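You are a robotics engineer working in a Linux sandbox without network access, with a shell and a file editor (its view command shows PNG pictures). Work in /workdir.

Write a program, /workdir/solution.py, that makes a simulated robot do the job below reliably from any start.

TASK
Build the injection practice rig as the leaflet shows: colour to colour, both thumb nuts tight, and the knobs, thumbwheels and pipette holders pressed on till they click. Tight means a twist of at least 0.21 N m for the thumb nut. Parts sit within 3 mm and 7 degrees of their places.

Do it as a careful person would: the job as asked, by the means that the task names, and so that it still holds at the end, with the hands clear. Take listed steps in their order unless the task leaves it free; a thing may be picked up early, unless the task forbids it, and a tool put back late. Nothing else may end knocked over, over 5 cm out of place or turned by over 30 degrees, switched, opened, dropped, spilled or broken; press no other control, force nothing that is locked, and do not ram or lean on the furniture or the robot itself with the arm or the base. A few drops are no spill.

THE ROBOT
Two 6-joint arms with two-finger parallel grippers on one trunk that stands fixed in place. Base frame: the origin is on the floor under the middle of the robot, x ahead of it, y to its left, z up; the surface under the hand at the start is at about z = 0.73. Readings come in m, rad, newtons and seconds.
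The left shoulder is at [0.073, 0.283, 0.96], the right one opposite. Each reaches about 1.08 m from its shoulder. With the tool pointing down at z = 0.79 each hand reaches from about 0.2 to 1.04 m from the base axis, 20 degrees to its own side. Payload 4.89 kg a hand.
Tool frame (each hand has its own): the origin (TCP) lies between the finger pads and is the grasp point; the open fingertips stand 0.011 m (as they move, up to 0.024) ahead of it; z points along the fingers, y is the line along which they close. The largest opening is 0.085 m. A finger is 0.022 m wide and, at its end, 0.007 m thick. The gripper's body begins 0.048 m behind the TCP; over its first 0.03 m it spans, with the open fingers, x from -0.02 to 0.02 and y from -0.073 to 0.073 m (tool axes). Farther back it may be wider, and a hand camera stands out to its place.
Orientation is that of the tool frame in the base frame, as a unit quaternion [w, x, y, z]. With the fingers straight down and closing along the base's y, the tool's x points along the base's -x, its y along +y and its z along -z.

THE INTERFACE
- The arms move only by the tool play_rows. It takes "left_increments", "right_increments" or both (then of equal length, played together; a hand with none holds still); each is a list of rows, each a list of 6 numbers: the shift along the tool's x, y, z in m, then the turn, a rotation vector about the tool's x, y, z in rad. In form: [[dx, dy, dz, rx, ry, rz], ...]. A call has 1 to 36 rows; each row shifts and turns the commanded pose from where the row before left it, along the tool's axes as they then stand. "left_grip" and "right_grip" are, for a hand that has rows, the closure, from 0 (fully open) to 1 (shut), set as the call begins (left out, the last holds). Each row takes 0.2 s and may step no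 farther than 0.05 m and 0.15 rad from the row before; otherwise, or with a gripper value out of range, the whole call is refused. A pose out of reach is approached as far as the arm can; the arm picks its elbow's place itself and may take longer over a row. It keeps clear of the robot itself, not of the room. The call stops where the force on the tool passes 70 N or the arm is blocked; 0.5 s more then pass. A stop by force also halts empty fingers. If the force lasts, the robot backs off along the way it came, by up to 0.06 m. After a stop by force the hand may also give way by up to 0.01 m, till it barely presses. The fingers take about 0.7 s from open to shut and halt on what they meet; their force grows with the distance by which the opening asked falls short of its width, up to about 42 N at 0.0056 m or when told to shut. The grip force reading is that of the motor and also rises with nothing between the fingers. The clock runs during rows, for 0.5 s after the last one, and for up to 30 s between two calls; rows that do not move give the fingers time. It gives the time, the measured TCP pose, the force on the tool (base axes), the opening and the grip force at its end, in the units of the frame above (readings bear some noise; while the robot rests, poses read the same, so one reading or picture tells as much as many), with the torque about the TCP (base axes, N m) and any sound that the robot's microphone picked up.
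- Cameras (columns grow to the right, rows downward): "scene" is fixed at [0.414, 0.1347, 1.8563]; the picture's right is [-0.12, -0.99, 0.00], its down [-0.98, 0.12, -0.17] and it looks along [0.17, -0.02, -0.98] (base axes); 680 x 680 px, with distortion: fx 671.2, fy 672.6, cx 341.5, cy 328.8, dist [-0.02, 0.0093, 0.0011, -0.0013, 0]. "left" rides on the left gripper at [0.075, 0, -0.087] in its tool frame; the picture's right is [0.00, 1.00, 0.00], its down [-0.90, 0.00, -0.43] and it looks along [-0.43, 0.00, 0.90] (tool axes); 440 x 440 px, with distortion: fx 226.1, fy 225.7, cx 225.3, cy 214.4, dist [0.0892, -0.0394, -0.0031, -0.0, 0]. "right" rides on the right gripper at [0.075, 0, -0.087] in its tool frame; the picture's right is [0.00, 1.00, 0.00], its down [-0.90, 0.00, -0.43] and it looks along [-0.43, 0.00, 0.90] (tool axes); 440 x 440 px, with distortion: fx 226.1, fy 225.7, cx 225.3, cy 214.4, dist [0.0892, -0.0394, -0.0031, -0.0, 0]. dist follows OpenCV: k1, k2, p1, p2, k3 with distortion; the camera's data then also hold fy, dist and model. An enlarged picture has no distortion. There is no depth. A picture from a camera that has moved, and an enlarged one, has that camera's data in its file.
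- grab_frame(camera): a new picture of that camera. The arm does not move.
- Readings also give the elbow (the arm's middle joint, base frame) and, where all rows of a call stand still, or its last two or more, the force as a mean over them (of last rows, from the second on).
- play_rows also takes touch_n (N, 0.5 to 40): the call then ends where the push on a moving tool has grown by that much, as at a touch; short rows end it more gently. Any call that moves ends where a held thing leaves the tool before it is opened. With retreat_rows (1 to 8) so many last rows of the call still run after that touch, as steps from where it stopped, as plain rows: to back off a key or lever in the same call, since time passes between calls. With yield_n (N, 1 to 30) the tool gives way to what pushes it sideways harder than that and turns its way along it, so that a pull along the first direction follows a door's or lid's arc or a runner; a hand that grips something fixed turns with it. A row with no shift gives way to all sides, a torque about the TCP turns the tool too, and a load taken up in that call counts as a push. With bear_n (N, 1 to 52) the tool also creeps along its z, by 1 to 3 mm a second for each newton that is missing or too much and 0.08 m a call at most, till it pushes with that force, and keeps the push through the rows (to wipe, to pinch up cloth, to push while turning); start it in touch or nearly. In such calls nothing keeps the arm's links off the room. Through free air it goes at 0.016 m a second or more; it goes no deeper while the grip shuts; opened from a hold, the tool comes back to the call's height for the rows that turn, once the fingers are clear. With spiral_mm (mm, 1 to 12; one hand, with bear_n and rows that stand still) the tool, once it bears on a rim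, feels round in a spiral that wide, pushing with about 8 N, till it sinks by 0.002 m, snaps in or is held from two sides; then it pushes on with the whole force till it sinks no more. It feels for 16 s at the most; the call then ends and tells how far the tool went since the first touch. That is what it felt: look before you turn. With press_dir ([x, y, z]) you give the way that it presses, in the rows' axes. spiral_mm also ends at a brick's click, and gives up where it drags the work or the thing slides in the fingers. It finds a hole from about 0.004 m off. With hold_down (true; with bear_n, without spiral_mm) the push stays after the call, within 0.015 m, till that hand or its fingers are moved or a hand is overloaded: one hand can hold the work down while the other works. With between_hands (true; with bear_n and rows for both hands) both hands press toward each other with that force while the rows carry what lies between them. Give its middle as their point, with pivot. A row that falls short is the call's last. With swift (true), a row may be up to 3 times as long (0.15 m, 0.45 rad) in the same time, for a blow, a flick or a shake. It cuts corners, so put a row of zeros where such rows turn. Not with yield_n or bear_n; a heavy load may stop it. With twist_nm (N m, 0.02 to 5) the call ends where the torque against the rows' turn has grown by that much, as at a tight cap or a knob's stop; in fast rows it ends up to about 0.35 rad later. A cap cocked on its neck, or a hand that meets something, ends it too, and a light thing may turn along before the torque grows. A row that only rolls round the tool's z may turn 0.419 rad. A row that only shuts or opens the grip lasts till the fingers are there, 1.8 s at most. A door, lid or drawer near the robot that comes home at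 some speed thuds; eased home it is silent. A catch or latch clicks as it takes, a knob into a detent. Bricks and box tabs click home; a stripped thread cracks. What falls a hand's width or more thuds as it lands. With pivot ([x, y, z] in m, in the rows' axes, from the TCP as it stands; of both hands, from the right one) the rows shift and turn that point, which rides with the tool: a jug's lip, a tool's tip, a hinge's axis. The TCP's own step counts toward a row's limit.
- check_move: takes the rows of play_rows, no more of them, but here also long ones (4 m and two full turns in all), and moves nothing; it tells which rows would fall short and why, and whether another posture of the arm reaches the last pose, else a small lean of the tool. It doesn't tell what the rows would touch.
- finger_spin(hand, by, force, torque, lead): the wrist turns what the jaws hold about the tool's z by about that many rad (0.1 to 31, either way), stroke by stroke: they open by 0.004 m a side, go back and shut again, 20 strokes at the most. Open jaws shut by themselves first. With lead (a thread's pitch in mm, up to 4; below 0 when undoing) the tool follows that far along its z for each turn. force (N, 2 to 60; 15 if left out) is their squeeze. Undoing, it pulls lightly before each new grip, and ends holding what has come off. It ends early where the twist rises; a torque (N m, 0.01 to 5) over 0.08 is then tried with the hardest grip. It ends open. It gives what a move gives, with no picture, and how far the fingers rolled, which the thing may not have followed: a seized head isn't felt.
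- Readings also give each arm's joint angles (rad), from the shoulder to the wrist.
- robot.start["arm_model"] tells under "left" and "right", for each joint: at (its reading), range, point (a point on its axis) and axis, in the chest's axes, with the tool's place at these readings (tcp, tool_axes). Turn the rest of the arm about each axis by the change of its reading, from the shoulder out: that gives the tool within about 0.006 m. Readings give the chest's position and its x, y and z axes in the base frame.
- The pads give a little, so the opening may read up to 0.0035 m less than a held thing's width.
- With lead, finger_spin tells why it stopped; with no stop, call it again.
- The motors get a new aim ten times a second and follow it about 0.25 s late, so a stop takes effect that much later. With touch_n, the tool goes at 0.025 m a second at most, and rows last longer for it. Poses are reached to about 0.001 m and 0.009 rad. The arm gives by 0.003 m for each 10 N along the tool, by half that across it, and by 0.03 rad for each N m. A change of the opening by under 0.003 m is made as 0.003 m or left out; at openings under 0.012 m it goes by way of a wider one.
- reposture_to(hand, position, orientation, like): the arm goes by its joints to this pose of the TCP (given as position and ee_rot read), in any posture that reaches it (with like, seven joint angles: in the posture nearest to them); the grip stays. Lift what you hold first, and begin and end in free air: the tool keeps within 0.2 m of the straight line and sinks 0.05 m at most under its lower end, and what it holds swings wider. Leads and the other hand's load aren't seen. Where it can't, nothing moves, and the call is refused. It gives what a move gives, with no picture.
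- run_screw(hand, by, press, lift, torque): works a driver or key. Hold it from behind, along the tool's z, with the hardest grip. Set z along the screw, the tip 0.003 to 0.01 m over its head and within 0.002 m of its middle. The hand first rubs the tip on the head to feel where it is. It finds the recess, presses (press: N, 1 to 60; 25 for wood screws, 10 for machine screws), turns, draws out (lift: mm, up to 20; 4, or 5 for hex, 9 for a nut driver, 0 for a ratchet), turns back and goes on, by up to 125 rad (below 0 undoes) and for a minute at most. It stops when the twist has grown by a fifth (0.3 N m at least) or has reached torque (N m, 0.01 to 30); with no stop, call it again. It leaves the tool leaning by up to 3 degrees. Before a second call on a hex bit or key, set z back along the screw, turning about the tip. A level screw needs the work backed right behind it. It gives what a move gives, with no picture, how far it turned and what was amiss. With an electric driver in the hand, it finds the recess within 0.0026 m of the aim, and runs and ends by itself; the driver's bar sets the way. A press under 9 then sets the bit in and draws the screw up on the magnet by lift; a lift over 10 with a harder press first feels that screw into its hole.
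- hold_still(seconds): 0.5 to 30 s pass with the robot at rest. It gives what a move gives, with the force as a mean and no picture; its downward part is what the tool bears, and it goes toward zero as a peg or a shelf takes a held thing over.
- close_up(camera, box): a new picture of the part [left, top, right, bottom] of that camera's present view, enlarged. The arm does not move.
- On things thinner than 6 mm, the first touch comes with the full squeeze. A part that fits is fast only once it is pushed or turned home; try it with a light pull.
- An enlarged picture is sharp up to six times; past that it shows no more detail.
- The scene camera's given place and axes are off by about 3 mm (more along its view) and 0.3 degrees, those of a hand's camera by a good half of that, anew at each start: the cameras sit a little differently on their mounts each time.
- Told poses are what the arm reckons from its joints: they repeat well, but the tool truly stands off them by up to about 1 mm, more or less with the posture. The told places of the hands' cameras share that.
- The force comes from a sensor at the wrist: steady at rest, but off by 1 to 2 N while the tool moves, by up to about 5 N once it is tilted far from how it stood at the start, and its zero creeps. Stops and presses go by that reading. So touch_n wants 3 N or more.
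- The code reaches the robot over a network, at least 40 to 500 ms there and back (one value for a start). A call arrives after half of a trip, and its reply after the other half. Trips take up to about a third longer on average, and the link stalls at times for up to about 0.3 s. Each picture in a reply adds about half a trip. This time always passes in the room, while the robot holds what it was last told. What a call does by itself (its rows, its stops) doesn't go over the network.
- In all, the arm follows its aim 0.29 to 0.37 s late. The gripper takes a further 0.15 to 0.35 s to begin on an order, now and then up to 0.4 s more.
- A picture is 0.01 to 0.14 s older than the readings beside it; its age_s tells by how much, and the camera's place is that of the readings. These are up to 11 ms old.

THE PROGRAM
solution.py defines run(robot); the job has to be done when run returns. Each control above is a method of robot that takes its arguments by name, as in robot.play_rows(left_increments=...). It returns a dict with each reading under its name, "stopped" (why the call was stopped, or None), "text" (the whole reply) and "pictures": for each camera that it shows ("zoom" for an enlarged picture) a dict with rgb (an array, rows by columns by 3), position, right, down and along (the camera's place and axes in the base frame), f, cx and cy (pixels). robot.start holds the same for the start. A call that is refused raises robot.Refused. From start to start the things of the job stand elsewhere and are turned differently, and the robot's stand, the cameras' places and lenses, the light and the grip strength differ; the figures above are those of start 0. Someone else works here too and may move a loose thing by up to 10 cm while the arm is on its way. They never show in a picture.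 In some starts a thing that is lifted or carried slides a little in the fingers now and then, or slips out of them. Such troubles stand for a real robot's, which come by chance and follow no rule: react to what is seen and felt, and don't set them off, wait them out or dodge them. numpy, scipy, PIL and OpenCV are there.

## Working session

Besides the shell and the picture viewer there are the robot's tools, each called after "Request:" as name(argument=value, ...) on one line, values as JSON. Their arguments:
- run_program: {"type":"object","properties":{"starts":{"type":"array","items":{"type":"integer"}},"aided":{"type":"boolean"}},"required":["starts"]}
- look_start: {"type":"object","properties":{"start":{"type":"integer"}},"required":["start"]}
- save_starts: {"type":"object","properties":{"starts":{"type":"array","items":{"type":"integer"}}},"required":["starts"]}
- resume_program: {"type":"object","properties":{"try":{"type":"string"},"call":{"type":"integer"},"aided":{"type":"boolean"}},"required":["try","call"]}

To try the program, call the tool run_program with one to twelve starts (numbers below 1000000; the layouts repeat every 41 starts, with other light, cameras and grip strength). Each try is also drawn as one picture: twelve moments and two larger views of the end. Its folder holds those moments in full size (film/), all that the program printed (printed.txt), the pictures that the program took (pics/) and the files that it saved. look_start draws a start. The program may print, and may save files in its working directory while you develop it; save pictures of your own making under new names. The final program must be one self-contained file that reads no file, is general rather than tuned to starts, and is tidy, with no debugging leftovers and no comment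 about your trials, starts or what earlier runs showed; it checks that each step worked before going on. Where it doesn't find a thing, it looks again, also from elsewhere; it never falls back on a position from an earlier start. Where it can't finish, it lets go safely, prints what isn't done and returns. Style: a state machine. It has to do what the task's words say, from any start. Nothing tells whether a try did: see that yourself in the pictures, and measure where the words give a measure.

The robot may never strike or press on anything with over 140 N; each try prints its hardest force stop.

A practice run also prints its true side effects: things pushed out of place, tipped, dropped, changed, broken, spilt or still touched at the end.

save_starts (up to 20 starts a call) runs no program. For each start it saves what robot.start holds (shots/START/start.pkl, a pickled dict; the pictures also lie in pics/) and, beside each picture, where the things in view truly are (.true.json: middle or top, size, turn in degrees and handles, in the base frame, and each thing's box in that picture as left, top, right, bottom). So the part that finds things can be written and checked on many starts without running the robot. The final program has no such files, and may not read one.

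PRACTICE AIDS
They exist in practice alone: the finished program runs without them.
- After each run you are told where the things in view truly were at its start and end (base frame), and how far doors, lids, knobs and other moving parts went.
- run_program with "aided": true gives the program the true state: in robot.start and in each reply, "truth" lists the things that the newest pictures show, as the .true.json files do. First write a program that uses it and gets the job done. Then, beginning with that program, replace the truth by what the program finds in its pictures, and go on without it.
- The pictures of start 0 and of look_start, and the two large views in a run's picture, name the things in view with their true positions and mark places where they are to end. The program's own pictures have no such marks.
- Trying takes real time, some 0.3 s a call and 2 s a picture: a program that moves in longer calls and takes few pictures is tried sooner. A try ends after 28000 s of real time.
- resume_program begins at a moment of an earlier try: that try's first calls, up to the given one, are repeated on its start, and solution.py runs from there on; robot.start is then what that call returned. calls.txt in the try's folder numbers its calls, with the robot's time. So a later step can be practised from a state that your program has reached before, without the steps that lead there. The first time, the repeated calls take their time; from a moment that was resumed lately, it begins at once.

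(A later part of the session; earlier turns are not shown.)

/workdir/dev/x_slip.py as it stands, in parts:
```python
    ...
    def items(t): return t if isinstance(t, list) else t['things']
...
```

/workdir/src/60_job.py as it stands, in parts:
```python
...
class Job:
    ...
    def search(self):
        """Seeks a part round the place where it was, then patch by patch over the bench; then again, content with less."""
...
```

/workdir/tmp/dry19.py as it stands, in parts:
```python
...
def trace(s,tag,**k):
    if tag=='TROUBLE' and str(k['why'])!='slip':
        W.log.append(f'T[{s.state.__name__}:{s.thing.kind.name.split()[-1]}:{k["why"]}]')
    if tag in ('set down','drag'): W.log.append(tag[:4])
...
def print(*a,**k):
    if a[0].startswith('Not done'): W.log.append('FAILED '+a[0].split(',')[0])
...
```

```bash
cd /workdir && sed -n 301,600p src/60_job.py
```

```text
        views = [self.arm.look_at(thing.surroundings(0.012))]
        matches = find_near(views, kind, thing.frame, 0.02, self.room.known(thing))
        self.trace('approach', views=views, found=matches, blockers=self.room.known(thing))
        if matches[0].merit < 0.55:
            thing.lost = matches[0].merit < 0.3 or not self.examine(matches[0].frame)
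            if thing.lost or self.tried("doubt") % 2:
                return self.next_step
            matches[0].frame = thing.frame
        frame = matches[0].frame
        if kind.is_round:
            turn = yaw_of(inv(frame) @ thing.frame)
            grasp.turn_in_part(wrap(6 * turn) / 6)
            frame = frame @ pose(yaw=turn - wrap(6 * turn) / 6)
        thing.frame = frame
        off = untwist(inv(self.arm.tool) @ grasp.backed(frame, HOVER))
        is_as_planned = norm(off[:3]) < 0.008 and norm(off[3:]) < 0.2 and self.planner(thing).way_in(grasp, frame)
        return self.take if is_as_planned else self.next_step

    def take(self):
        arm, grasp, thing = self.arm, self.grasp, self.thing
        tool = thing.frame @ grasp.tool
        self.step.failed.append(tool)
        tips = apply(tool, hand_shape(round(grasp.opening / MM)).skin) @ grasp.way
        clear = min((apply(thing.frame, thing.kind.shape.hulls[0]) @ grasp.way).max() - tips.min() + 0.004, HOVER)
        arm.move(grasp.backed(thing.frame, clear))
        left = arm.feel((arm.tool[:3, 3] - tool[:3, 3]) @ grasp.way, 6, way=grasp.way)
        if left < 0.003:
            arm.grip(grasp.width - 0.0045 if thing.kind is DISH else 0)
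        self.trace('gripped', left=left * 1000)
        if abs(arm.opening - grasp.width) > 0.003:
            thing.lost = True
            arm.grip(grasp.opening)
            arm.move(grasp.backed(thing.frame, HOVER), first_step=0.02)
            return self.search
        self.step.failed.pop()
        self.held = inv(twist(untwist(inv(tool) @ arm.tool) * (1, 0, 1, 0, 1, 0))) @ grasp.held
        self.step.is_fast, self.step.tries["press"] = False, 0
        if grasp.spot is not None:
            return self.set_down
        return self.screw if thing.kind is NUT and self.height_on_seat(self.step) < NUT.depth else self.carry

    def lift(self):
        """The way by which a part that was just taken gets clear of what is round it."""
        arm, load = self.arm, self.load()
        poses = [arm.tool]
        for distance in np.arange(0.02, 0.13, 0.01):
            points, tool = apply(poses[-1], load), pose(*(distance * self.grasp.way)) @ arm.tool
            is_clear = min(self.room.to_things(points, [self.thing]), points[:, 2].min() - BENCH_Z) > 0.01
            if is_clear or arm.posture(tool) is None:
                break
            poses.append(tool)
        return poses[1:][-1:]

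    def set_down(self):
        """Puts the part on a free spot of the bench; unless it was just being shifted upright, looks how it lies there."""
        grasp, thing = self.grasp, self.thing
        is_in_doubt = grasp.spot is None or thing.frame[2, 2] < 0.7
        if grasp.spot is None:
            grasp.spot = self.planner(thing).free_spot(grasp)
        if grasp.spot is None:
            raise Trouble("there is no free spot")
        self.travel(raised(grasp.spot @ inv(grasp.held), 0.022), lift=self.lift())
        self.arm.feel(0.024, 4)
        self.trace('set down', left=(self.arm.tool - grasp.spot @ inv(grasp.held))[2, 3] * 1000)
        thing.frame = grasp.spot
        self.let_go()
        if is_in_doubt:
            self.examine(thing.frame)
        return self.next_step

    # ------------------------------------------------------------ states: fitting a part

    def carry(self):
        """Brings the part over its seat; a little aside where it would hide the part that it goes on."""
        ways = self.planner(self.thing).ways_on(self.arm, self.grasp.held, self.grasp.width + 0.008)
        if not ways:
            return self.set_down
        self.turn = ways[0][1]
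        over = raised(self.seat(self.step) @ pose(yaw=self.turn) @ inv(self.held), self.step.kind.depth + 0.025)
        aside = pose(*-0.035 * over[:2, 0]) @ over
        if self.step.support and self.room.clearance(self.arm, aside, self.grasp.width, [self.thing], self.load()) > 0.01:
            over = aside
        self.travel(over, lift=self.lift())
        self.grasp.way = UP
        return self.align

    def align(self):
        """Measures, in the same pictures, how the part sits in the fingers and where its seat is."""
        arm, step, room = self.arm, self.step, self.room
        self.thing.frame = arm.tool @ self.held
        mouth = Thing(step.kind, raised(self.seat(step), step.kind.depth - 2 * step.kind.half[2]))
        views = [arm.look_at(self.base.surroundings(0)),
                 arm.look_at(np.vstack([self.thing.surroundings(0.004), mouth.surroundings(0)]))]
        part = find_held(views[1:], step.kind, arm.tool, self.held)
        self.trace('in hand', views=views[1:], found=[part], shift=untwist(inv(arm.tool) @ part.frame @ inv(self.held)))
        if part.merit < 0.45:
            return self.set_down
        self.thing.frame, self.held = part.frame, inv(arm.tool) @ part.frame
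        self.check_base(views)
        if step.support:
            under = step.support.thing
            match = best_first(refined(views, under.kind, under.frame @ pose(yaw=play * DEG), (1, 1, 0.01, 0.01, 0.01, 1.5),
                                       room.known(under), (1.7, 1.2, 0.7, 0.5)) for play in (0, -2.5, 2.5))[0]
            self.trace('support', views=views[1:], shape=under.kind.shape, blockers=room.known(under), found=[match], shift=untwist(inv(under.frame) @ match.frame))
            if match.extent > 35 and match.merit > 0.6:
                under.frame = match.frame
            elif match.extent > 35 and match.merit < 0.35:
                under.seated, under.lost = False, True
                return self.set_down
        return self.insert

    def insert(self):
        """Lowers the part by feel, and feels round for the way in wherever it stops short."""
        arm, kind, home = self.arm, self.step.kind, self.home()
        arm.move(raised(home, kind.depth + 0.016), raised(home, kind.depth + 0.004))
        arm.clicked = False
        arm.feel(self.short() + 0.003, 3.5, 0.022)
        shorts = [self.short()]
        while shorts[-1] > 0.0026 and len(shorts) < 6 and (len(shorts) < 3 or shorts[-1] < shorts[-3] - 0.001):
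            arm.bear(8, spiral_mm=2.5)
            shorts.append(self.short())
        self.trace('lowered', shorts=np.array(shorts) * 1000, shift=untwist(inv(home) @ arm.tool))
        if kind.button and shorts[-1] < 0.0045:
            return self.push
        if shorts[-1] > 0.003:
            return self.back_out
        return self.screw if kind is NUT else self.release

    def push(self):
        """Pushes the held part straight down; where it neither clicks nor sinks, feels for the way in and pushes harder."""
        arm, bore = self.arm, apply(self.held, (self.step.kind.button[0], 0, 0))
        for force in (26, 31, 36):
            straight = pose(*(apply(arm.tool, bore) - apply(self.home(), bore))) @ self.home()
            arm.bear(force, arm.course(arm.tool, straight, turn=0.03) + [straight] * 5)
            self.trace('pushed', short=self.short() * 1000, force=arm.force, shift=untwist(inv(self.home()) @ arm.tool))
            if arm.clicked or self.short() + self.step.kind.spare < 0.004:
                return self.release
            arm.bear(8, spiral_mm=2.5)
        return self.back_out

    def back_out(self):
        """Draws the part off its seat for another go. Where it sticks, or was well on twice, lets go to see how it settles."""
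        kind, misses = self.step.kind, self.tried("insert")
        left = self.short() + kind.spare
        if misses % 2 == 0 and left < kind.depth / 2:
            return self.release
        if self.arm.feel(max(kind.depth - left, 0) + 0.008, 7, 0, -UP) > 0.005:
            return self.screw if kind is NUT else self.release
        return self.carry if misses % 2 else self.set_down

    def screw(self):
        """Runs the nut down in strokes with a light grip, till it stiffens."""
        arm, width, seat = self.arm, self.grasp.width, self.seat(self.step)
        place = [*(arm.tool if self.held is None else arm.tool @ self.held)[:2, 3], self.level_seat()[2, 3] + 0.0075 + fingertip(width)]
        first, last = self.room.free_arc(arm, place, width + 0.008, [self.thing])
        self.thing.frame, self.held, turned = seat, None, 0.0
        while turned < 70 and self.tried("stroke") < 90:
            begin = arm.posture(arm.tool, 0)[3]
            is_stiff = not arm.roll(max(last - begin, 0.01), bear_n=4, twist_nm=0.12)
            end = arm.posture(arm.tool, 0)[3]
            turned += end - begin
            self.trace('stroke', turned=turned, z=(arm.tool[2, 3] - place[2]) * 1000, torque=arm.torque[2])
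            arm.grip(width + 0.008)
            begin = max(min(end, last - 0.7), first) if is_stiff else first
            arm.roll(begin - end, *[arm.rolled(place, begin)] * 2)
            if is_stiff:
                return self.tighten
            arm.grip(width - 0.0015)
        return self.release

    def tighten(self):
        """Turns the nut on in small steps with the hardest grip; two readings of the twist must show it tight."""
        arm, zero, twists = self.arm, self.arm.torque[2], [0, 0]
        arm.grip(0)
        while len(twists) < 16 and twists[-2] < NUT_TWIST + 0.08:
            arm.play([arm.tool @ pose(yaw=0.05)] * 3)
            twists = sorted([*twists, arm.torque[2] - zero])
        self.step.is_fast = twists[-2] > NUT_TWIST + 0.04
        self.trace('tighten', twists=np.array(twists[2:]) * 100)
        if not self.step.is_fast:
            return self.screw
        print(f"{self.step.name}: tight at {twists[-2]:.2f} N m")
        return self.release

    def release(self):
        step = self.step
        if self.held is not None:
            self.thing.frame = self.seat(step) @ pose(yaw=self.turn)
            step.is_fast = self.arm.clicked
        self.let_go()
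        return self.verify

    def verify(self):
        """Looks whether the part sits on its seat; in doubt, from more sides."""
        thing, known = self.thing, self.room.known(self.thing)
        views = [self.arm.look_at(thing.surroundings(0.008))]
        match = refined(views, thing.kind, thing.frame, (1.5, 1.5, 0.3, 0.5, 0.5, 3), known)
        self.trace('verify', views=views, blockers=known, found=[match], shift=untwist(inv(thing.frame) @ match.frame))
        thing.frame = match.frame
        if match.merit < 0.58 or self.height_on_seat(self.step) > 0.0025:
            self.check_base([self.arm.look_at(self.base.surroundings(0))])
            self.examine(match.frame)
        return self.next_step

    def press(self):
        """Presses on the part with the fingertips till it clicks."""
        step, (x, z, opening) = self.step, self.step.kind.button
        tools = [tool_pose((x, 0, z + fingertip(opening)), yaw) for yaw in (0, np.pi)]
        ways = [(cost + 0.5 * i, arm, self.seat(step) @ pose(yaw=turn) @ tool) for i, arm in enumerate(self.arms)
                for tool in tools for cost, turn in self.planner(self.thing).ways_on(arm, inv(tool), opening)]
        if not ways:
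            raise Trouble("there is no room to press")
        _, arm, tool = min(ways, key=lambda way: way[0])
        self.use(arm)
        self.travel(raised(tool, 0.03))
        arm.grip(opening)
        arm.clicked = False
        arm.feel(0.034, 5)
        arm.bear(CLICK_FORCE, [arm.tool] * 6)
        self.trace('pressed', sank=(tool[2, 3] - arm.tool[2, 3]) * 1000, force=arm.force, clicked=arm.clicked)
        step.is_fast = arm.clicked
        arm.move(raised(tool, HOVER), first_step=0.02)
        arm.grip(2 * step.kind.half[1] + 0.008)
        return self.verify

    def accept(self):
        """The part is home and fast: from now on it belongs to the rig."""
        thing, seat = self.thing, self.seat(self.step)
        thing.frame = seat @ pose(yaw=yaw_of(inv(seat) @ thing.frame) if thing.kind.is_round else 0)
        thing.seated = True
        return self.next_step

    # ------------------------------------------------------------ states: mishaps and the end

    def regroup(self):
        """Gets the hand into free air, and takes the job up again."""
        arm = self.arm
        if self.held is None:
            arm.grip(max(arm.opening + 0.006, self.grasp.opening if self.grasp else 0))
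        if arm.tool[2, 3] < BENCH_Z + 0.16:
            arm.move(raised(arm.tool, 0.04), first_step=0.015)
        if self.step.thing is None:
            return self.survey if self.room else self.look_round
        if self.held is not None:
            return self.carry if self.grasp.spot is None and self.step.tries["trouble"] % 3 else self.set_down
        return self.search if self.thing.lost else self.next_step

    def inspect(self):
        """Looks once more at all that could have been knocked off since it went on."""
        self.inspections += 1
        loose = [step for step in self.steps if step.kind.depth < 0.02 and step.kind is not NUT]
        for side in (*SIDES, None) if self.inspections < 4 else ():
            group = [step.thing for step in loose if step.side == side]
            box = np.vstack([thing.surroundings(0.004) for thing in group])
            views = [self.arm.look_at(box) for yaw in (150, 210) if self.view_from(box.mean(0), 0.14, yaw * DEG, 1)]
            for thing in group:
                match = refined(views, thing.kind, thing.frame, (1.5, 1.5, 1, 1, 1, 5), self.room.known(thing))
                self.trace('inspect ' + thing.kind.name, found=[match], shift=untwist(inv(thing.frame) @ match.frame))
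                if match.merit < 0.45 and match.extent > 20:
                    thing.seated, thing.lost = False, True
        return self.finish if all(step.is_done for step in self.steps) else self.next_step

    def give_up(self):
        """Puts down what is held, on the bench if it can, or else on what is under it."""
        if self.held is not None:
            with contextlib.suppress(Trouble, self.robot.Refused):
                self.set_down()
        if self.held is not None:
            with contextlib.suppress(Trouble, self.robot.Refused):
                self.arm.feel(self.arm.tool[2, 3] - BENCH_Z, 4)
                self.let_go()
        return self.finish

    def finish(self):
        if self.room:
            with contextlib.suppress(Trouble, self.robot.Refused):
                self.use(None)
        left = [step.name for step in self.steps if not step.is_done]
        left += [step.name + " (pressed, but no click)" for step in self.steps if step.is_done and step.needs_fastening and not step.is_fast]
        print("Not done: " + ", ".join(left) if left else "The rig is built.")


def run(robot):
    Job(robot).run()
```

```bash
cd /workdir && cat tmp/q3.py; cat dev/t_exam.py; cat dev/hook.py; ls runs | tail -30
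```

```text
exec(open('/workdir/dev/load.py').read())
def survey_views(p):
    rows=states(p); r=next(r for r in rows if r[1]=='next_step'); j=jobof(r)
    ns=picnums(p)[3:29]; arms={a.name:a for a in j.arms}
    order=['right']*12+['left']*8+['left']*3+['right']*3
    return j,[viewof(p,n,arms[a],FULL_OPENING) for n,a in zip(ns,order)]
if __name__=='__main__':
    j,views=survey_views('034_start22')
    ims=[cv2.resize(np.clip(v.image,0,255).astype(np.uint8)[:,:,::-1],(400,400)) for v in (views[17],views[19])]
    fs=[f for r,ns in (('11',(182,184)),('24',(94,96))) for n in ns for f in sorted(glob.glob(f'/workdir/runs/034_start{r}/t{n:03d}_*.jpg'))[:1]]+glob.glob('/workdir/runs/034_start9/t090_*')+glob.glob('/workdir/runs/034_start23/t020_*')
    ims+=[cv2.resize(cv2.imread(f),(400,400)) for f in fs]
    while len(ims)%4: ims.append(ims[0]*0)
    cv2.imwrite('/workdir/tmp/a.png',np.vstack([np.hstack(ims[i:i+4]) for i in range(0,len(ims),4)]))
    k=BARREL['teal']; m=level_matches(views,k,[pose(0.886,0.683,BENCH_Z)],[])[0]; print(m.merit,m.extent,m.centre)
    b=Survey(views,apply(j.room.bench,[0.36,0.28,0]),0.56)
    print([(round(m.merit,2),(m.centre[:2]*100).round().tolist()) for m in b.matches(k,12,[])])
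"""t_exam.py RUNGLOB KINDSUBSTR: redoes the recorded successful close looks"""
exec(open('/workdir/dev/load.py').read())
def exams(pattern, want=''):
    for d in sorted(glob.glob('/workdir/runs/'+pattern)):
        run=d.split('/')[-1]
        if not os.path.exists(d+'/states.txt'): continue
        rows=states(run); calls=[int(l.split()[0]) for l in open(d+'/calls.txt') if 'close_up' in l]; nums=picnums(run)
        for a,b in zip(rows,rows[1:]):
            if a[1]=='search' and b[1]=='next_step':
                job=jobof(b)
                if not any(w in job.thing.kind.name for w in want.split(',')): continue
                ns=[n for c,n in zip(calls,nums) if c<=int(b[0])][-3:]
                yield run,b[0],job,[viewof(run,n,job.arm,FULL_OPENING) for n in ns]
if __name__=='__main__':
    exec(open('/workdir/dev/hook.py').read().split('def _trace')[0].replace("_LOG = open('trace.txt', 'w'); _CALLS = open('moves.txt', 'w');",'').replace('\n _N','\n_N'))
    ims=[]
    for run,c,job,views in exams(sys.argv[1],sys.argv[2]):
        t=job.thing; known=job.room.known(t)
        ms=find_anyhow(views,t.kind,t.centre,0.02,known,[t.frame]); m=ms[0]
        alt=next((q for q in ms if q.frame[:3,2]@m.frame[:3,2]<0.9),None)
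        m.frame=settled(views,t.kind,m,known)
        if t.kind is KNOB: print([round(Match(views,KNOB_BORE,f,known,1.5).evidence,1) for f in (m.frame,m.frame@about(t.kind.shape.middle,DOWN))],end=" ")
        print(run[-7:],c,t.kind.name,f'{m.merit:.2f} ev {m.evidence:.1f} alt {alt.evidence:.1f} up {m.frame[2,2]:.2f} same {m.frame[:3,2]@t.frame[:3,2]:.2f}',flush=True)
        ims+=[_overlay(v,t.kind.shape,m.frame,known,330)[55:275,55:275] for v in views]
    while len(ims)%6: ims.append(ims[0]*0)
    cv2.imwrite('/workdir/tmp/a.png',np.vstack([np.hstack(ims[i:i+6]) for i in range(0,len(ims),6)]))


import pickle, time, traceback, os
_LOG = open('trace.txt', 'w'); _CALLS = open('moves.txt', 'w'); _N = [0, 0]; _T0 = time.time()
def _fmt(v):
    if isinstance(v, np.ndarray): return '[' + ' '.join((f'{x:.2f}' if abs(v).max() < 1.01 and len(v) == 3 else f'{x:.1f}') for x in v.ravel()) + ']'
    if isinstance(v, float): return f'{v:.2f}'
    return str(v).replace('\n', ' | ')
def _overlay(view, shape, frame, blockers, size=440):
    im = cv2.resize(np.clip(view.image, 0, 255).astype(np.uint8)[:, :, ::-1], (size, size)); k = size / view.size
    s = view.edges(shape, frame, 0.0006, blockers) if frame is not None else None
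    if s:
        for p, c in zip(view.project(s[0])[0], s[3]):
            cv2.circle(im, tuple((((p + 0.5) * k - 0.5) * 16).astype(int).tolist()), 14, (0, 255, 0) if c > 0.4 else (255, 0, 255), -1, cv2.LINE_AA, 4)
    return im
def _trace(self, tag, views=(), found=None, shape=None, blockers=(), shift=None, **k):
    _N[0] += 1
    out = f'  {_N[0]:3d} {tag}'
    if tag == 'survey':
        out += ' ' + ' '.join(f'{kd.name[:9]}:' + ','.join([f'{m.merit:.2f}'[2:] for m, k2 in found if k2 is kd and m.merit > 0.45][:5]) for kd in dict.fromkeys(f[1] for f in found))
        out += '\n      ' + ' '.join(_fmt(untwist(inv(self.room.things[1].frame) @ t.frame) / np.repeat([MM, DEG], 3)) for t in self.room.things[2:4])
    elif found is not None: out += ' merit ' + ' '.join(f'{f.merit:.2f}/{f.extent:.0f}' for f in found[:1])
    if tag in ('examine', 'search') and found:
        alt = next((q for q in found if q.frame[:3, 2] @ found[0].frame[:3, 2] < 0.9), None)
        out += f' ev {found[0].evidence:.1f} alt {alt.evidence if alt else 0:.1f} at {_fmt((found[0].centre - BENCH_Z * UP) * 100)}'
    if 'lie' in k: k['lie'] = k['lie'][2, :3]
    if tag == 'plan':
        g = self.grasp
        out += ' none' if g is None else f' {self.thing.kind.name} {g.arm.name} w{g.width*1000:.0f} o{g.opening*1000:.0f} ang {np.round(np.array(tool_angles(self.thing.frame @ g.tool))/DEG)} tcp {np.round(g.tool[:3,3]*1000)}' + ('' if g.spot is None else f' RELAY up {np.round(g.spot[2,:3],1)}')
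    if shift is not None: out += ' shift ' + _fmt(shift / np.repeat([MM, DEG], 3))
    if tag == 'gripped': out += f' {self.arm.opening*1000:.1f}'
    out += ''.join(f' {a}={_fmt(b)}' for a, b in k.items())
    print(out, file=_LOG, flush=True)
    for i, v in enumerate(views):
        im = _overlay(v, shape or self.thing.kind.shape, found[0].frame if found else None, blockers)
        cv2.putText(im, f'{_N[0]} {tag}', (3, 14), 0, 0.5, (0, 255, 255), 1)
        cv2.imwrite(f't{_N[0]:03d}_{i}.jpg', im, [cv2.IMWRITE_JPEG_QUALITY, 90])
Job.trace = _trace
class _Spy:
    def __init__(s, robot): s.__dict__.update(r=robot, start=robot.start, Refused=robot.Refused, t=0.0)
    def __getattr__(s, name):
        def call(**k):
            r = getattr(s.r, name)(**k); _N[1] += 1; s.__dict__['t'] = r.get('t', s.t)
            if name == 'play_rows' and os.environ.get('X', '1'):
                h = 'left' if 'left_increments' in k else 'right'; print(_N[1], h, len(k[h + '_increments']), {a: b for a, b in k.items() if 'incr' not in a}, r[h + '_position'], r[h + '_ee_rot'], r[h + '_wrist_force'], r[h + '_width'], r['t'], r['stopped'], file=_CALLS, flush=True)
            snd = [l for l in r['text'].split('\n') if 'sound' in l or 'heard' in l]
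            if snd or (r.get('stopped') and 'as much as was asked' not in r['stopped'] and 'it sank and' not in r['stopped']): print(f'      !! call {_N[1]}: {str(r.get("stopped")).split("; the comm")[0]} {snd}', file=_LOG, flush=True)
            return r
        return call
import io, zlib, base64
_KINDS = {k.name: k for v in list(globals().values()) for k in (v.values() if isinstance(v, dict) and v is not globals() else [v]) if isinstance(k, Kind)}
class _P(pickle.Pickler):
    def persistent_id(s, o):
        if isinstance(o, Kind): return 'kind', o.name
        if isinstance(o, _Spy): return 'robot', 0
        if isinstance(o, type) and o.__name__ in ('Job', 'Arm', 'Thing', 'Room', 'Step', 'Grasp', 'Pinch'): return 'cls', o.__name__
def _load(data, robot):
    class U(pickle.Unpickler):
        def persistent_load(s, p): return {'kind': lambda: _KINDS[p[1]], 'robot': lambda: robot, 'cls': lambda: globals()[p[1]]}[p[0]]()
    return U(io.BytesIO(zlib.decompress(data))).load()
_STATES = open('states.txt', 'w')
def _wrap(name):
    f = getattr(Job, name)
    def g(self):
        b = io.BytesIO(); _P(b).dump(self)
        print(_N[1], name, (self.step.name if self.step else '-').replace(' ', '_'), base64.b64encode(zlib.compress(b.getvalue())).decode(), file=_STATES, flush=True)
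        if name == 'next_step':
            nxt = next((s.name for s in self.steps if not (s.thing and s.thing.seated)), None)
            if nxt != _N[-1]: _N.append(nxt); print(f'== call {_N[1]} t={self.robot.t:.0f} cpu={time.process_time():.0f} real={time.time()-_T0:.0f}', nxt, file=_LOG, flush=True)
            if _STOP and nxt and _STOP in nxt: return None
        if time.time() - _T0 > _LIMIT or os.path.exists('/workdir/tmp/halt'): print('TIME', file=_LOG); return None
        return f(self)
    g.__name__ = name; setattr(Job, name, g)
for _n in _STATE_NAMES if '_STATE_NAMES' in globals() else 'survey next_step plan approach take search set_down carry align insert drag push back_out press screw tighten release verify regroup inspect give_up finish'.split(): _wrap(_n)
_LIMIT = 6600; _RESUME = None; _STOP = None; _PATCH = None
def run(robot):
    global _T0
    robot.start['t']; _T0 = time.time()
    try:
        spy = _Spy(robot)
        if _RESUME:
            _N[1] = _RESUME[0]; job = _load(base64.b64decode(_RESUME[2]), spy)
            fresh = {s.name: s for s in leaflet_steps()}
            for s in job.steps: s.place = fresh[s.name].place
            if _PATCH: _PATCH(job)
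            job.state = getattr(job, _RESUME[1]); job.run()
        else: Job(spy).run()
    except Exception:
        traceback.print_exc(file=_LOG); print(traceback.format_exc()[-600:])
    _LOG.flush()
029_start0
029_start1
029_start12
029_start2
030_start10
030_start13
030_start14
030_start15
030_start16
030_start19
030_start6
030_start8
031_start17
031_start18
031_start20
031_start21
031_start3
031_start4
031_start6
031_start8
032_start17
033_start17
034_start11
034_start18
034_start22
034_start23
034_start24
034_start5
034_start7
034_start9
```

```bash
cd /workdir && cat dev/load.py dev/brief.py tmp/sh.py dev/ed.py dev/x_fall.py; ls runs/$(ls runs | tail -1) | head -20; head -20 runs/$(ls runs | tail -1)/trace.txt | cut -c1-220
```

```text
UPTO='60'
exec(open('/workdir/dev/core.py').read())
import os,json,io,zlib,base64
np.set_printoptions(precision=2,suppress=True,linewidth=170)
_KINDS = {k.name: k for v in list(globals().values()) for k in (v.values() if isinstance(v, dict) and v is not globals() else [v]) if isinstance(k, Kind)}
Job.trace=lambda *a,**k: None
def rundir(p): return '/workdir/runs/'+p if os.path.isdir('/workdir/runs/'+p) else sorted(glob.glob('/workdir/runs/'+p+'*'))[0]
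def states(p): return [l.split() for l in open(rundir(p)+'/states.txt')]
def jobof(row):
    class U(pickle.Unpickler):
        def persistent_load(s, p): return {'kind': lambda: _KINDS[p[1]], 'robot': lambda: None, 'cls': lambda: globals()[p[1]]}[p[0]]()
    return U(io.BytesIO(zlib.decompress(base64.b64decode(row[3])))).load()
def picnums(p): return sorted(int(f.split('/')[-1].split('_')[0]) for f in glob.glob(rundir(p)+'/pics/*_zoom.png'))
def viewof(p,n,arm,opening):
    f=glob.glob(rundir(p)+f'/pics/*{n:03d}_zoom.png')[0]; j=json.load(open(f[:-3]+'json')); j['rgb']=cv2.imread(f)[:,:,::-1]
    v=View(j,arm); v.tool=v.told@inv(arm.mount); v.riders=[(hand_shape(round(opening/MM)),v.tool)]; return v
U6=np.repeat([MM,DEG],3)
@functools.lru_cache(None)
def _cams(p): return {n: np.array(json.load(open(glob.glob(rundir(p)+f'/pics/*{n:03d}_zoom.json')[0]))['position']) for n in picnums(p)}
def pics_at(p,arm): return [n for n,c in _cams(p).items() if norm(c-(arm.tool@arm.mount)[:3,3])<0.0007]
"""brief.py RUN...: one line per step, listing what happened in it"""
import sys,re,glob
for r in sys.argv[1:]:
  for d in sorted(glob.glob('/workdir/runs/'+r)):
    print('##',d.split('/')[-1]); cur=None; ev=[]
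    def flush():
        plain=all(re.match(r'(P|a\.[789]|v\.[6789]|pu|pr\+|T)',e) for e in ev) and sum(e[0]=='P' for e in ev)<2
        if cur and not plain: print(' ',cur,' '.join(ev[:70]))
    for l in open(d+'/trace.txt'):
        w=l.split()
        if l.startswith('=='): flush(); cur=f'{w[2]} {w[5]} '+' '.join(w[6:]).replace(' on the','').replace(' side','')+':'; ev=[]; last=l
        elif l.startswith('TIME') or 'Traceback' in l: ev.append(l.strip())
        elif w and w[0].isdigit():
            t=w[1]; m=re.search(r'merit (-?[\d.]+)',l); m=m[1].lstrip('0') if m else ''
            if t=='plan': ev.append('NONE' if 'none' in l else ('R' if 'RELAY' in l else 'P')+w[0]+re.search(r' (left|right) ',l)[1][0]+re.search(r'ang \[\s*\S+\s+(\S+)\.\]',l)[1].replace('-0','0'))
            elif t in('approach','verify','search','examine'): ev.append(t[0]+m+('' if t!='examine' or float(m or 0)<0.58 else '^' if float(l.split()[-1].strip(']'))>0.97 else '/%s'%l.split()[-1].strip(']')))
            elif t=='TROUBLE' and 'let fall' not in l: ev.append('!'+l.split('why=')[1].strip().replace(' ','_'))
            elif t=='FALL': ev.append('FALL')
            elif t=='GAVE': ev.append('GAVEUP')
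            elif t=='drag': ev.append('drag')
            elif t=='pushed': ev.append('pu')
            elif t=='pressed': ev.append('pr+' if 'True' in l else 'pr-')
            elif t=='tighten': ev.append('T')
            elif t=='in' and float(m)<0.6: ev.append('hand'+m)
            elif t=='base' and float(m)<0.7: ev.append('base'+m)
            elif t=='inspect' and float(m)<0.6: ev.append('inspect'+m)
            elif t=='lowered':
                s=re.search(r'shorts=\[([^\]]*)',l)[1].split()
                if len(s)>2 or float(s[-1])>2.6: ev.append('low['+' '.join(s)+']')
            elif t=='gripped' and float(l.split('left=')[1])>3: ev.append('short'+l.split('left=')[1].strip())
    flush(); print('  last',last.strip(),'|',open(d+'/printed.txt').read().strip().split('\n')[-1][:200])
import sys,glob,cv2,numpy as np
d=sys.argv[1] if sys.argv[1][0]=='/' else sorted(glob.glob('/workdir/runs/'+sys.argv[1]+'*'))[0]
fs=[]
for a in sys.argv[2:]:
    lo,hi=(a.split('-')+[a])[:2]
    for i in range(int(lo),int(hi)+1): fs+=sorted(glob.glob(f'{d}/t{i:03d}_*.jpg'))
ims=[cv2.imread(f) for f in fs][:16]; c=min(4,len(ims))
while len(ims)%c: ims.append(ims[0]*0)
cv2.imwrite('/workdir/tmp/a.png',np.vstack([np.hstack(ims[i:i+c]) for i in range(0,len(ims),c)]))
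def sub(f,a,b):
    f='/workdir/'+f; s=open(f).read(); assert a in s,(f,a); open(f,'w').write(s.replace(a,b))
def between(f,a,b,new):
    f='/workdir/'+f; s=open(f).read(); i=s.index(a); j=s.index(b,i+1) if b else len(s); open(f,'w').write(s[:i]+new+s[j:])

# recovery exercise: the hand lets each chosen part fall once, on the way or tilted over the bench
_RNG = [None]
_carry = Job.carry
def _fall(self):
    if _RNG[0] is None: _RNG[0] = np.random.default_rng(int(abs(self.robot.start['left_position'][0]) * 1e4) + _SEED)
    rng = _RNG[0]; step = self.step; arm = self.arm
    if self.tried('fall') > 1 or rng.random() > _SHARE.get(step.kind.name.split()[-1], 0.4): return _carry(self)
    ways = self.planner(self.thing).ways_on(arm, self.grasp.held, self.grasp.width + 0.008)
    over = raised(self.seat(step) @ pose(yaw=ways[0][1]) @ inv(self.held), step.kind.depth + 0.025)
    how = 'way'
    if rng.random() < _TILTED and step.kind not in (DISH, INSERT):
        places = [apply(self.room.bench, [rng.uniform(0.15, 0.45), rng.uniform(0.08, 0.7), 0.002]) for _ in range(30)]
        p = max(places, key=lambda p: self.room.to_things(p[None], [self.thing], 0.2))
        tools = [tool_pose(p + 0.085 * UP, y, 58 * DEG) for y in rng.permutation(12) * 30 * DEG]
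        tool = next((t for t in tools if self.room.clearance(arm, t, FULL_OPENING, [self.thing], self.load()) > 0.012), None)
        if tool is not None: self.travel(tool, lift=self.lift()); how = 'tilted'
    if how == 'way':
        lift = self.lift(); poses = [arm.tool]
        for c in [*lift, *Route(self.room, arm, [arm.tool, *lift][-1], over, arm.opening, [self.thing], self.load()).corners()]: poses += arm.course(poses[-1], c)
        arm.play(poses[1:rng.integers(4, len(poses) + 1)])
    arm.grip(self.grasp.width + 0.012)
    self.trace('FALL ' + how)
    raise Dropped('let fall')
_fall.__name__ = 'carry'; Job.carry = _fall
def _skip(self):
    step = self.step
    self.trace('GAVE UP ' + step.name)
    if self.held is not None or step.thing is None: return _give_up(self)
    stack = (RISER, *COARSE.values(), FINE, GOLD)
    def gone(s): return s is step or s.support is step or s.thing is self.thing or (step.kind in stack and s.side == step.side and not s.is_done and s.kind not in (WHEEL, *BARREL.values()))
    self.steps = [s for s in self.steps if not gone(s)]; self.inspections = 9
    return self.next_step
_give_up = Job.give_up; _skip.__name__ = 'give_up'; Job.give_up = _skip
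_SEED = 0; _TILTED = 0.55; _SHARE = dict(nut=0.6, knob=0.6, holder=0.7, barrel=0.7, thumbwheel=0.6, dish=0.7); _LIMIT = 5400
print0 = print
def print(*a, **k):
    if 'let fall' not in str(a[0]) or k: print0(*a, **k)
calls.txt
film
film.png
moves.txt
pics
printed.txt
solution.py
states.txt
t003_0.jpg
t005_0.jpg
t006_0.jpg
t008_0.jpg
t010_0.jpg
t012_0.jpg
t013_0.jpg
t014_0.jpg
t016_0.jpg
t018_0.jpg
t020_0.jpg
t021_0.jpg
    1 survey stage ins:91 dish:89,89,74 riser:85,81,89,82,53 teal coar:86,52,48,50,47 red coars:94,49,46,46 fine driv:82,76,78,74,49 gold arm:87,92,59,57,57 thumb nut:83,80,59,56,51 knob:89,85,56,54,50 teal barr:81 red b
      [94.9 1.0 58.3 -6.3 0.0 179.8] [-95.0 1.5 58.3 0.0 4.0 -1.2] missing=[]
== call 47 t=65 cpu=33 real=207 stage insert
    2 plan stage insert left w58 o72 ang [-161.   -0.] tcp [-0. -0. 25.]
    3 approach merit 0.76/186
    4 gripped 57.7 left=0.02
    5 in hand merit 0.79/181 shift [0.7 0.5 -0.4 -0.4 -0.7 0.0]
    6 base merit 0.90/412 shift [-0.7 0.9 0.5 0.0 -0.0 -0.4]
    7 lowered shift [-0.2 0.0 -0.7 -0.2 -0.2 0.3] shorts=[0.7]
    8 verify merit 0.85/153 shift [0.1 0.0 0.2 0.1 -0.2 0.0]
== call 62 t=123 cpu=35 real=291 dish
    9 plan dish left w38 o52 ang [135.   0.] tcp [ 0. -0. 27.]
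   10 approach merit 0.92/139
   11 gripped 36.7 left=0.31
   12 in hand merit 0.83/133 shift [-1.0 0.2 0.0 -0.3 -0.1 0.8]
   13 base merit 0.92/388 shift [-0.2 -0.4 -0.2 -0.1 0.0 -0.0]
   14 support merit 0.87/292 shift [0.5 0.1 0.0 0.0 -0.0 2.5]
   15 lowered shift [-0.3 0.3 0.3 -0.1 0.1 0.2] shorts=[-0.3]
   16 verify merit 0.81/75 shift [-0.2 0.4 -0.2 0.2 0.7 0.1]
== call 75 t=148 cpu=36 real=341 riser on the teal side
```

```bash
cd /workdir && cat > tmp/stat.py <<'E'
import glob,re,collections,sys
import numpy as np
S=collections.defaultdict(list)
for pat in sys.argv[1:]:
  for d in sorted(glob.glob('/workdir/runs/'+pat)):
    kind=None
    for l in open(d+'/trace.txt'):
        w=l.split()
        if l.startswith('=='): kind=' '.join(w[6:]).split(' on the')[0].replace('teal ','').replace('red ','')
        elif w and w[0].isdigit():
            m=re.search(r'merit (-?[\d.]+)/(\d+)',l)
            if m and w[1] in('approach','in','verify','support'): S[kind,w[1]].append((float(m[1]),d[-11:].strip('/s'),int(w[0])))
for k,v in sorted(S.items()):
    v.sort(); a=np.array([x[0] for x in v])
    print(k,len(a),np.percentile(a,[5,25,50]).round(2),[(x[0],x[1].replace('_start','/'),x[2]) for x in v[:4] if x[0]<0.6])
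E
python tmp/stat.py '030*' '031*' '034*'
```

```text
Traceback (most recent call last):
  File "/workdir/tmp/stat.py", line 7, in <module>
    for l in open(d+'/trace.txt'):
             ~~~~^^^^^^^^^^^^^^^^
FileNotFoundError: [Errno 2] No such file or directory: '/workdir/runs/030_start10/trace.txt'
```

```bash
cd /workdir && sed -i "s|    kind=None|    kind=None\n    if not glob.glob(d+'/trace.txt'): continue|" tmp/stat.py && python tmp/stat.py '02[5-9]*' '030*' '031*' '034*'
```

```text
Traceback (most recent call last):
  File "/workdir/tmp/stat.py", line 14, in <module>
    for k,v in sorted(S.items()):
               ~~~~~~^^^^^^^^^^^
TypeError: '<' not supported between instances of 'str' and 'NoneType'
```

```bash
cd /workdir && sed -i "s|    kind=None$|    kind=''|" tmp/stat.py && python tmp/stat.py '029*' '030*' '031*' '034*'
```

```text
('barrel', 'approach') 44 [0.76 0.81 0.86] [(0.07, '031/20', 223)]
('barrel', 'in') 29 [0.73 0.85 0.87] [(0.53, '031/6', 305)]
('barrel', 'verify') 28 [0.81 0.83 0.84] []
('coarse drive', 'approach') 59 [0.9  0.92 0.93] []
('coarse drive', 'in') 42 [0.81 0.84 0.86] []
('coarse drive', 'verify') 40 [0.91 0.92 0.93] []
('dish', 'approach') 24 [0.87 0.9  0.9 ] []
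('dish', 'in') 19 [0.78 0.8  0.82] []
('dish', 'support') 19 [0.77 0.84 0.86] []
('dish', 'verify') 19 [0.6  0.61 0.81] [(0.59, '034/23', 20)]
('fine drive', 'approach') 62 [0.85 0.89 0.9 ] [(0.12, '031/20', 57)]
('fine drive', 'in') 40 [0.79 0.8  0.82] []
('fine drive', 'verify') 40 [0.89 0.9  0.9 ] []
('gold arm', 'approach') 76 [0.76 0.92 0.93] [(0.0, '031/6', 113), (0.02, '031/3', 81), (0.09, '034/11', 71), (0.46, '031/20', 100)]
('gold arm', 'in') 39 [0.89 0.9  0.91] []
('gold arm', 'verify') 38 [0.9  0.91 0.92] []
('knob', 'approach') 65 [0.72 0.78 0.81] [(0.56, '031/17', 177)]
('knob', 'in') 59 [0.73 0.78 0.81] []
('knob', 'support') 59 [0.87 0.9  0.9 ] []
('knob', 'verify') 31 [0.78 0.81 0.83] [(0.05, '031/18', 234)]
('pipette holder', 'approach') 36 [0.76 0.8  0.87] []
('pipette holder', 'in') 28 [0.77 0.8  0.83] []
('pipette holder', 'support') 28 [0.86 0.88 0.89] [(0.52, '029/12', 162)]
('pipette holder', 'verify') 28 [0.82 0.84 0.88] []
('riser', 'approach') 49 [0.84 0.87 0.89] []
('riser', 'in') 42 [0.75 0.8  0.83] []
('riser', 'verify') 41 [0.77 0.8  0.85] [(0.26, '031/17', 30), (0.29, '031/20', 29)]
('stage insert', 'approach') 29 [0.65 0.74 0.78] [(0.06, '034/18', 3)]
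('stage insert', 'in') 18 [0.69 0.76 0.79] []
('stage insert', 'verify') 18 [0.8  0.82 0.84] []
('thumb nut', 'approach') 87 [0.54 0.8  0.85] [(0.31, '031/17', 148), (0.46, '034/24', 96), (0.51, '029/2', 111), (0.51, '034/9', 90)]
('thumb nut', 'in') 42 [0.69 0.76 0.8 ] []
('thumb nut', 'verify') 38 [0.39 0.81 0.88] [(0.35, '034/18', 106), (0.36, '029/1', 101), (0.4, '029/1', 93), (0.45, '031/8', 146)]
('thumbwheel', 'approach') 37 [0.78 0.83 0.86] [(0.0, '029/12', 183)]
('thumbwheel', 'in') 26 [0.8  0.83 0.86] []
('thumbwheel', 'support') 26 [0.74 0.76 0.8 ] [(0.3, '034/11', 184)]
('thumbwheel', 'verify') 37 [0.81 0.85 0.87] []
```

```bash
cd /workdir && cat > tmp/mos.py <<'E'
import sys,glob,cv2,numpy as np
ims=[]
for a in sys.argv[1:]:
    r,s,n=a.split('/')
    f=sorted(glob.glob(f'/workdir/runs/{r}_start{s}/t{int(n):03d}_*.jpg'))
    if f:
        im=cv2.imread(f[0]); print(a, im[200:240,200:240].mean((0,1)).round()[::-1]); ims.append(cv2.resize(im,(330,330)))
while len(ims)%4: ims.append(ims[0]*0)
cv2.imwrite('/workdir/tmp/a.png',np.vstack([np.hstack(ims[i:i+4]) for i in range(0,len(ims),4)]))
E
python tmp/mos.py 031/17/148 034/24/96 029/2/111 034/9/90 034/18/106 029/1/101 031/8/146 031/17/30 031/20/29 031/17/177 031/6/305 029/12/162
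```

```text
031/17/148 [77. 85. 78.]
034/24/96 [45. 43. 41.]
029/2/111 [76. 69. 59.]
034/9/90 [44. 43. 39.]
034/18/106 [122. 118. 107.]
029/1/101 [120. 111.  96.]
031/8/146 [44. 44. 42.]
031/17/30 [115. 114. 105.]
031/20/29 [85. 87. 85.]
031/17/177 [107. 109. 103.]
031/6/305 [83. 88. 84.]
029/12/162 [132. 127.  60.]
```

View /workdir/tmp/a.png

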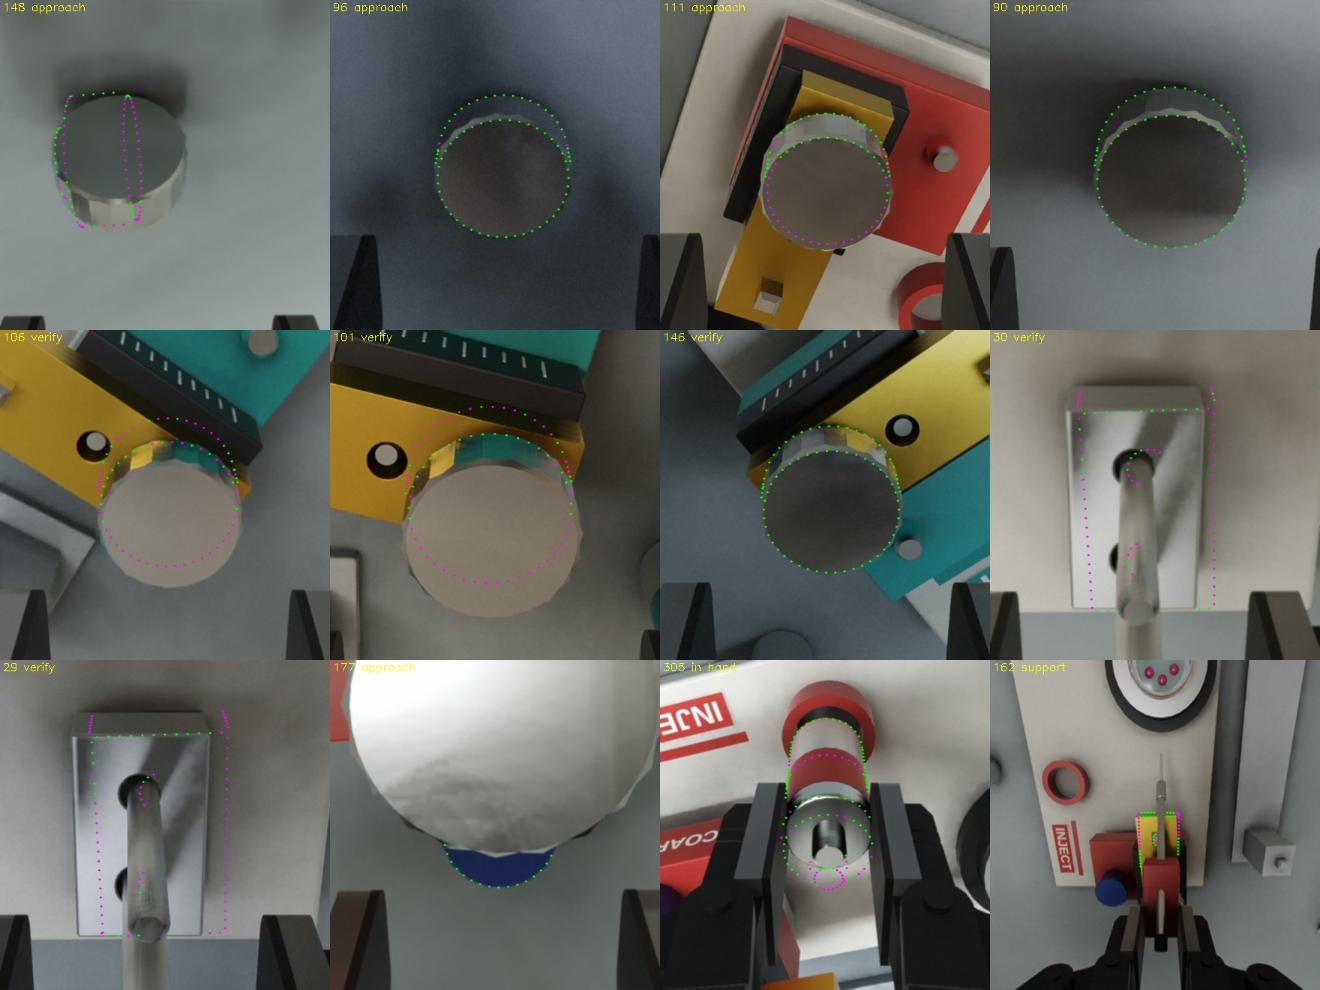

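```bash
cd /workdir && grep -n -B16 -A16 '^ *106 verify' runs/034_start18/trace.txt | cut -c1-170; echo; grep -B14 -A22 '^ *93 verify' runs/029_start1/trace.txt | cut -c1-170
```

```text
104-   91 plan thumb nut left w30 o44 ang [-0.  0.] tcp [ 0. -0. 27.]
105-   92 approach merit 0.82/68
106-   93 gripped 29.6 left=-0.29
107-   94 in hand merit 0.78/65 shift [-0.1 0.6 0.5 0.0 -0.1 -0.0]
108-   95 base merit 0.77/299 shift [-0.0 1.6 -2.2 0.2 -0.1 0.3]
109-   96 lowered shift [0.2 0.3 -8.8 0.1 -0.1 0.3] shorts=[1.3]
110-   97 stroke turned=2.86 z=3.86 torque=0.04
111-   98 stroke turned=8.67 z=-2.74 torque=0.03
112-   99 stroke turned=14.46 z=-2.64 torque=0.07
113-  100 stroke turned=20.26 z=-4.74 torque=0.04
114-  101 stroke turned=26.07 z=-2.44 torque=0.06
115-  102 stroke turned=31.89 z=-5.74 torque=0.03
116-  103 stroke turned=37.68 z=-2.04 torque=0.04
117-      !! call 275: stopped in row 7 (left hand): the torque grew by the amount asked []
118-  104 stroke turned=39.50 z=-1.74 torque=-0.09
119-  105 tighten twists=[10.0 12.0 12.0 12.0 14.0 16.0 21.0 24.0 32.0 38.0]
120:  106 verify merit 0.35/67 shift [-0.2 -0.5 -0.2 2.1 -0.3 -0.5]
121-  107 base merit 0.91/254 shift [-2.5 0.3 0.9 -0.0 0.0 -0.5]
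122-  108 examine merit 0.78/203 ev 6.9 alt 1.1 at [68.7 29.0 9.2] lie=[0.00 0.00 1.00]
123-== call 298 t=771 cpu=106 real=2129 thumb nut on the red side
124-  109 plan thumb nut left w30 o44 ang [-118.    0.] tcp [ 0. -0. 27.]
125-  110 approach merit 0.87/68
126-  111 gripped 29.6 left=-0.04
127-  112 in hand merit 0.74/66 shift [0.6 0.4 0.1 -0.0 -0.5 0.0]
128-  113 base merit 0.91/282 shift [0.2 -0.6 1.2 -0.1 -0.0 0.0]
129-  114 lowered shift [-0.2 -0.4 -8.1 -0.2 -0.2 -0.1] shorts=[0.6]
130-  115 stroke turned=3.02 z=2.66 torque=0.04
131-  116 stroke turned=8.82 z=-2.04 torque=0.05
132-  117 stroke turned=14.62 z=-2.14 torque=0.03
133-  118 stroke turned=20.43 z=-2.64 torque=0.04
134-  119 stroke turned=26.22 z=-2.74 torque=0.05
135-  120 stroke turned=32.03 z=-4.14 torque=0.02
136-  121 stroke turned=37.82 z=-2.84 torque=0.10

   79 gripped 29.6 left=0.11
   80 in hand merit 0.79/66 shift [-0.3 0.3 0.2 0.2 -0.6 0.0]
   81 base merit 0.84/271 shift [0.4 1.7 -1.1 0.2 -0.2 0.2]
   82 lowered shift [0.4 0.4 -10.5 -0.6 -0.8 -0.7] shorts=[4.7 3.1 3.0 3.0]
   83 in hand merit 0.79/65 shift [0.0 0.3 0.2 -0.1 -0.5 -0.0]
   84 base merit 0.87/282 shift [-0.1 -0.4 -0.2 0.1 -0.1 0.0]
   85 lowered shift [0.0 0.9 -10.4 0.0 -0.8 -0.7] shorts=[4.8 3.0 2.9 2.9]
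   86 set down left=3.80
   87 plan thumb nut left w30 o44 ang [-86.   0.] tcp [ 0. -0. 27.]
   88 approach merit 0.90/68
   89 gripped 29.6 left=0.06
   90 in hand merit 0.84/67 shift [-0.3 0.5 -0.1 0.3 -0.7 -0.0]
   91 base merit 0.87/281 shift [0.0 -0.4 0.2 0.1 -0.1 0.1]
   92 lowered shift [-0.4 0.5 -9.7 -0.1 -0.7 -0.1] shorts=[5.8 2.3 2.2 2.2]
   93 verify merit 0.40/67 shift [1.0 -0.2 0.2 -0.5 -0.1 0.1]
   94 examine merit 0.84/203 ev 7.7 alt 2.0 at [63.5 42.3 10.0] lie=[0.00 0.00 1.00]
   95 plan thumb nut left w30 o44 ang [124.   0.] tcp [ 0. -0. 27.]
   96 approach merit 0.90/68
   97 gripped 29.6 left=0.31
   98 in hand merit 0.75/66 shift [-0.2 0.2 0.5 -0.1 -0.3 -0.0]
   99 base merit 0.88/281 shift [0.1 -0.2 0.1 0.1 -0.0 0.1]
  100 lowered shift [0.4 0.4 -10.9 0.3 -1.4 0.9] shorts=[3.5 3.5 3.4]
  101 verify merit 0.36/67 shift [0.4 0.2 -0.2 0.9 1.9 0.5]
  102 examine merit 0.79/204 ev 6.9 alt 2.8 at [63.4 42.3 10.0] lie=[-0.00 0.00 1.00]
  103 plan thumb nut left w30 o44 ang [132.   0.] tcp [ 0. -0. 27.]
  104 approach merit 0.88/68
  105 gripped 29.6 left=-0.09
  106 in hand merit 0.62/66 shift [0.0 -0.0 0.3 -0.7 0.0 0.0]
  107 base merit 0.87/284 shift [-2.0 -0.9 0.1 -0.0 0.1 0.2]
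  108 lowered shift [1.0 0.6 -11.8 -0.2 -1.2 0.2] shorts=[4.6 4.3 4.3]
  109 in hand merit 0.62/66 shift [-0.4 0.1 0.5 0.0 0.1 -0.0]
  110 base merit 0.89/280 shift [-0.4 -0.2 0.1 0.1 -0.0 0.2]
  111 lowered shift [-0.3 -0.1 -11.0 -0.3 -0.3 0.2] shorts=[3.7 3.6 3.5]
  112 set down left=4.60
  113 plan thumb nut left w30 o44 ang [135.   0.] tcp [ 0. -0. 27.]
  114 approach merit 0.88/68
  115 gripped 29.6 left=0.16
```

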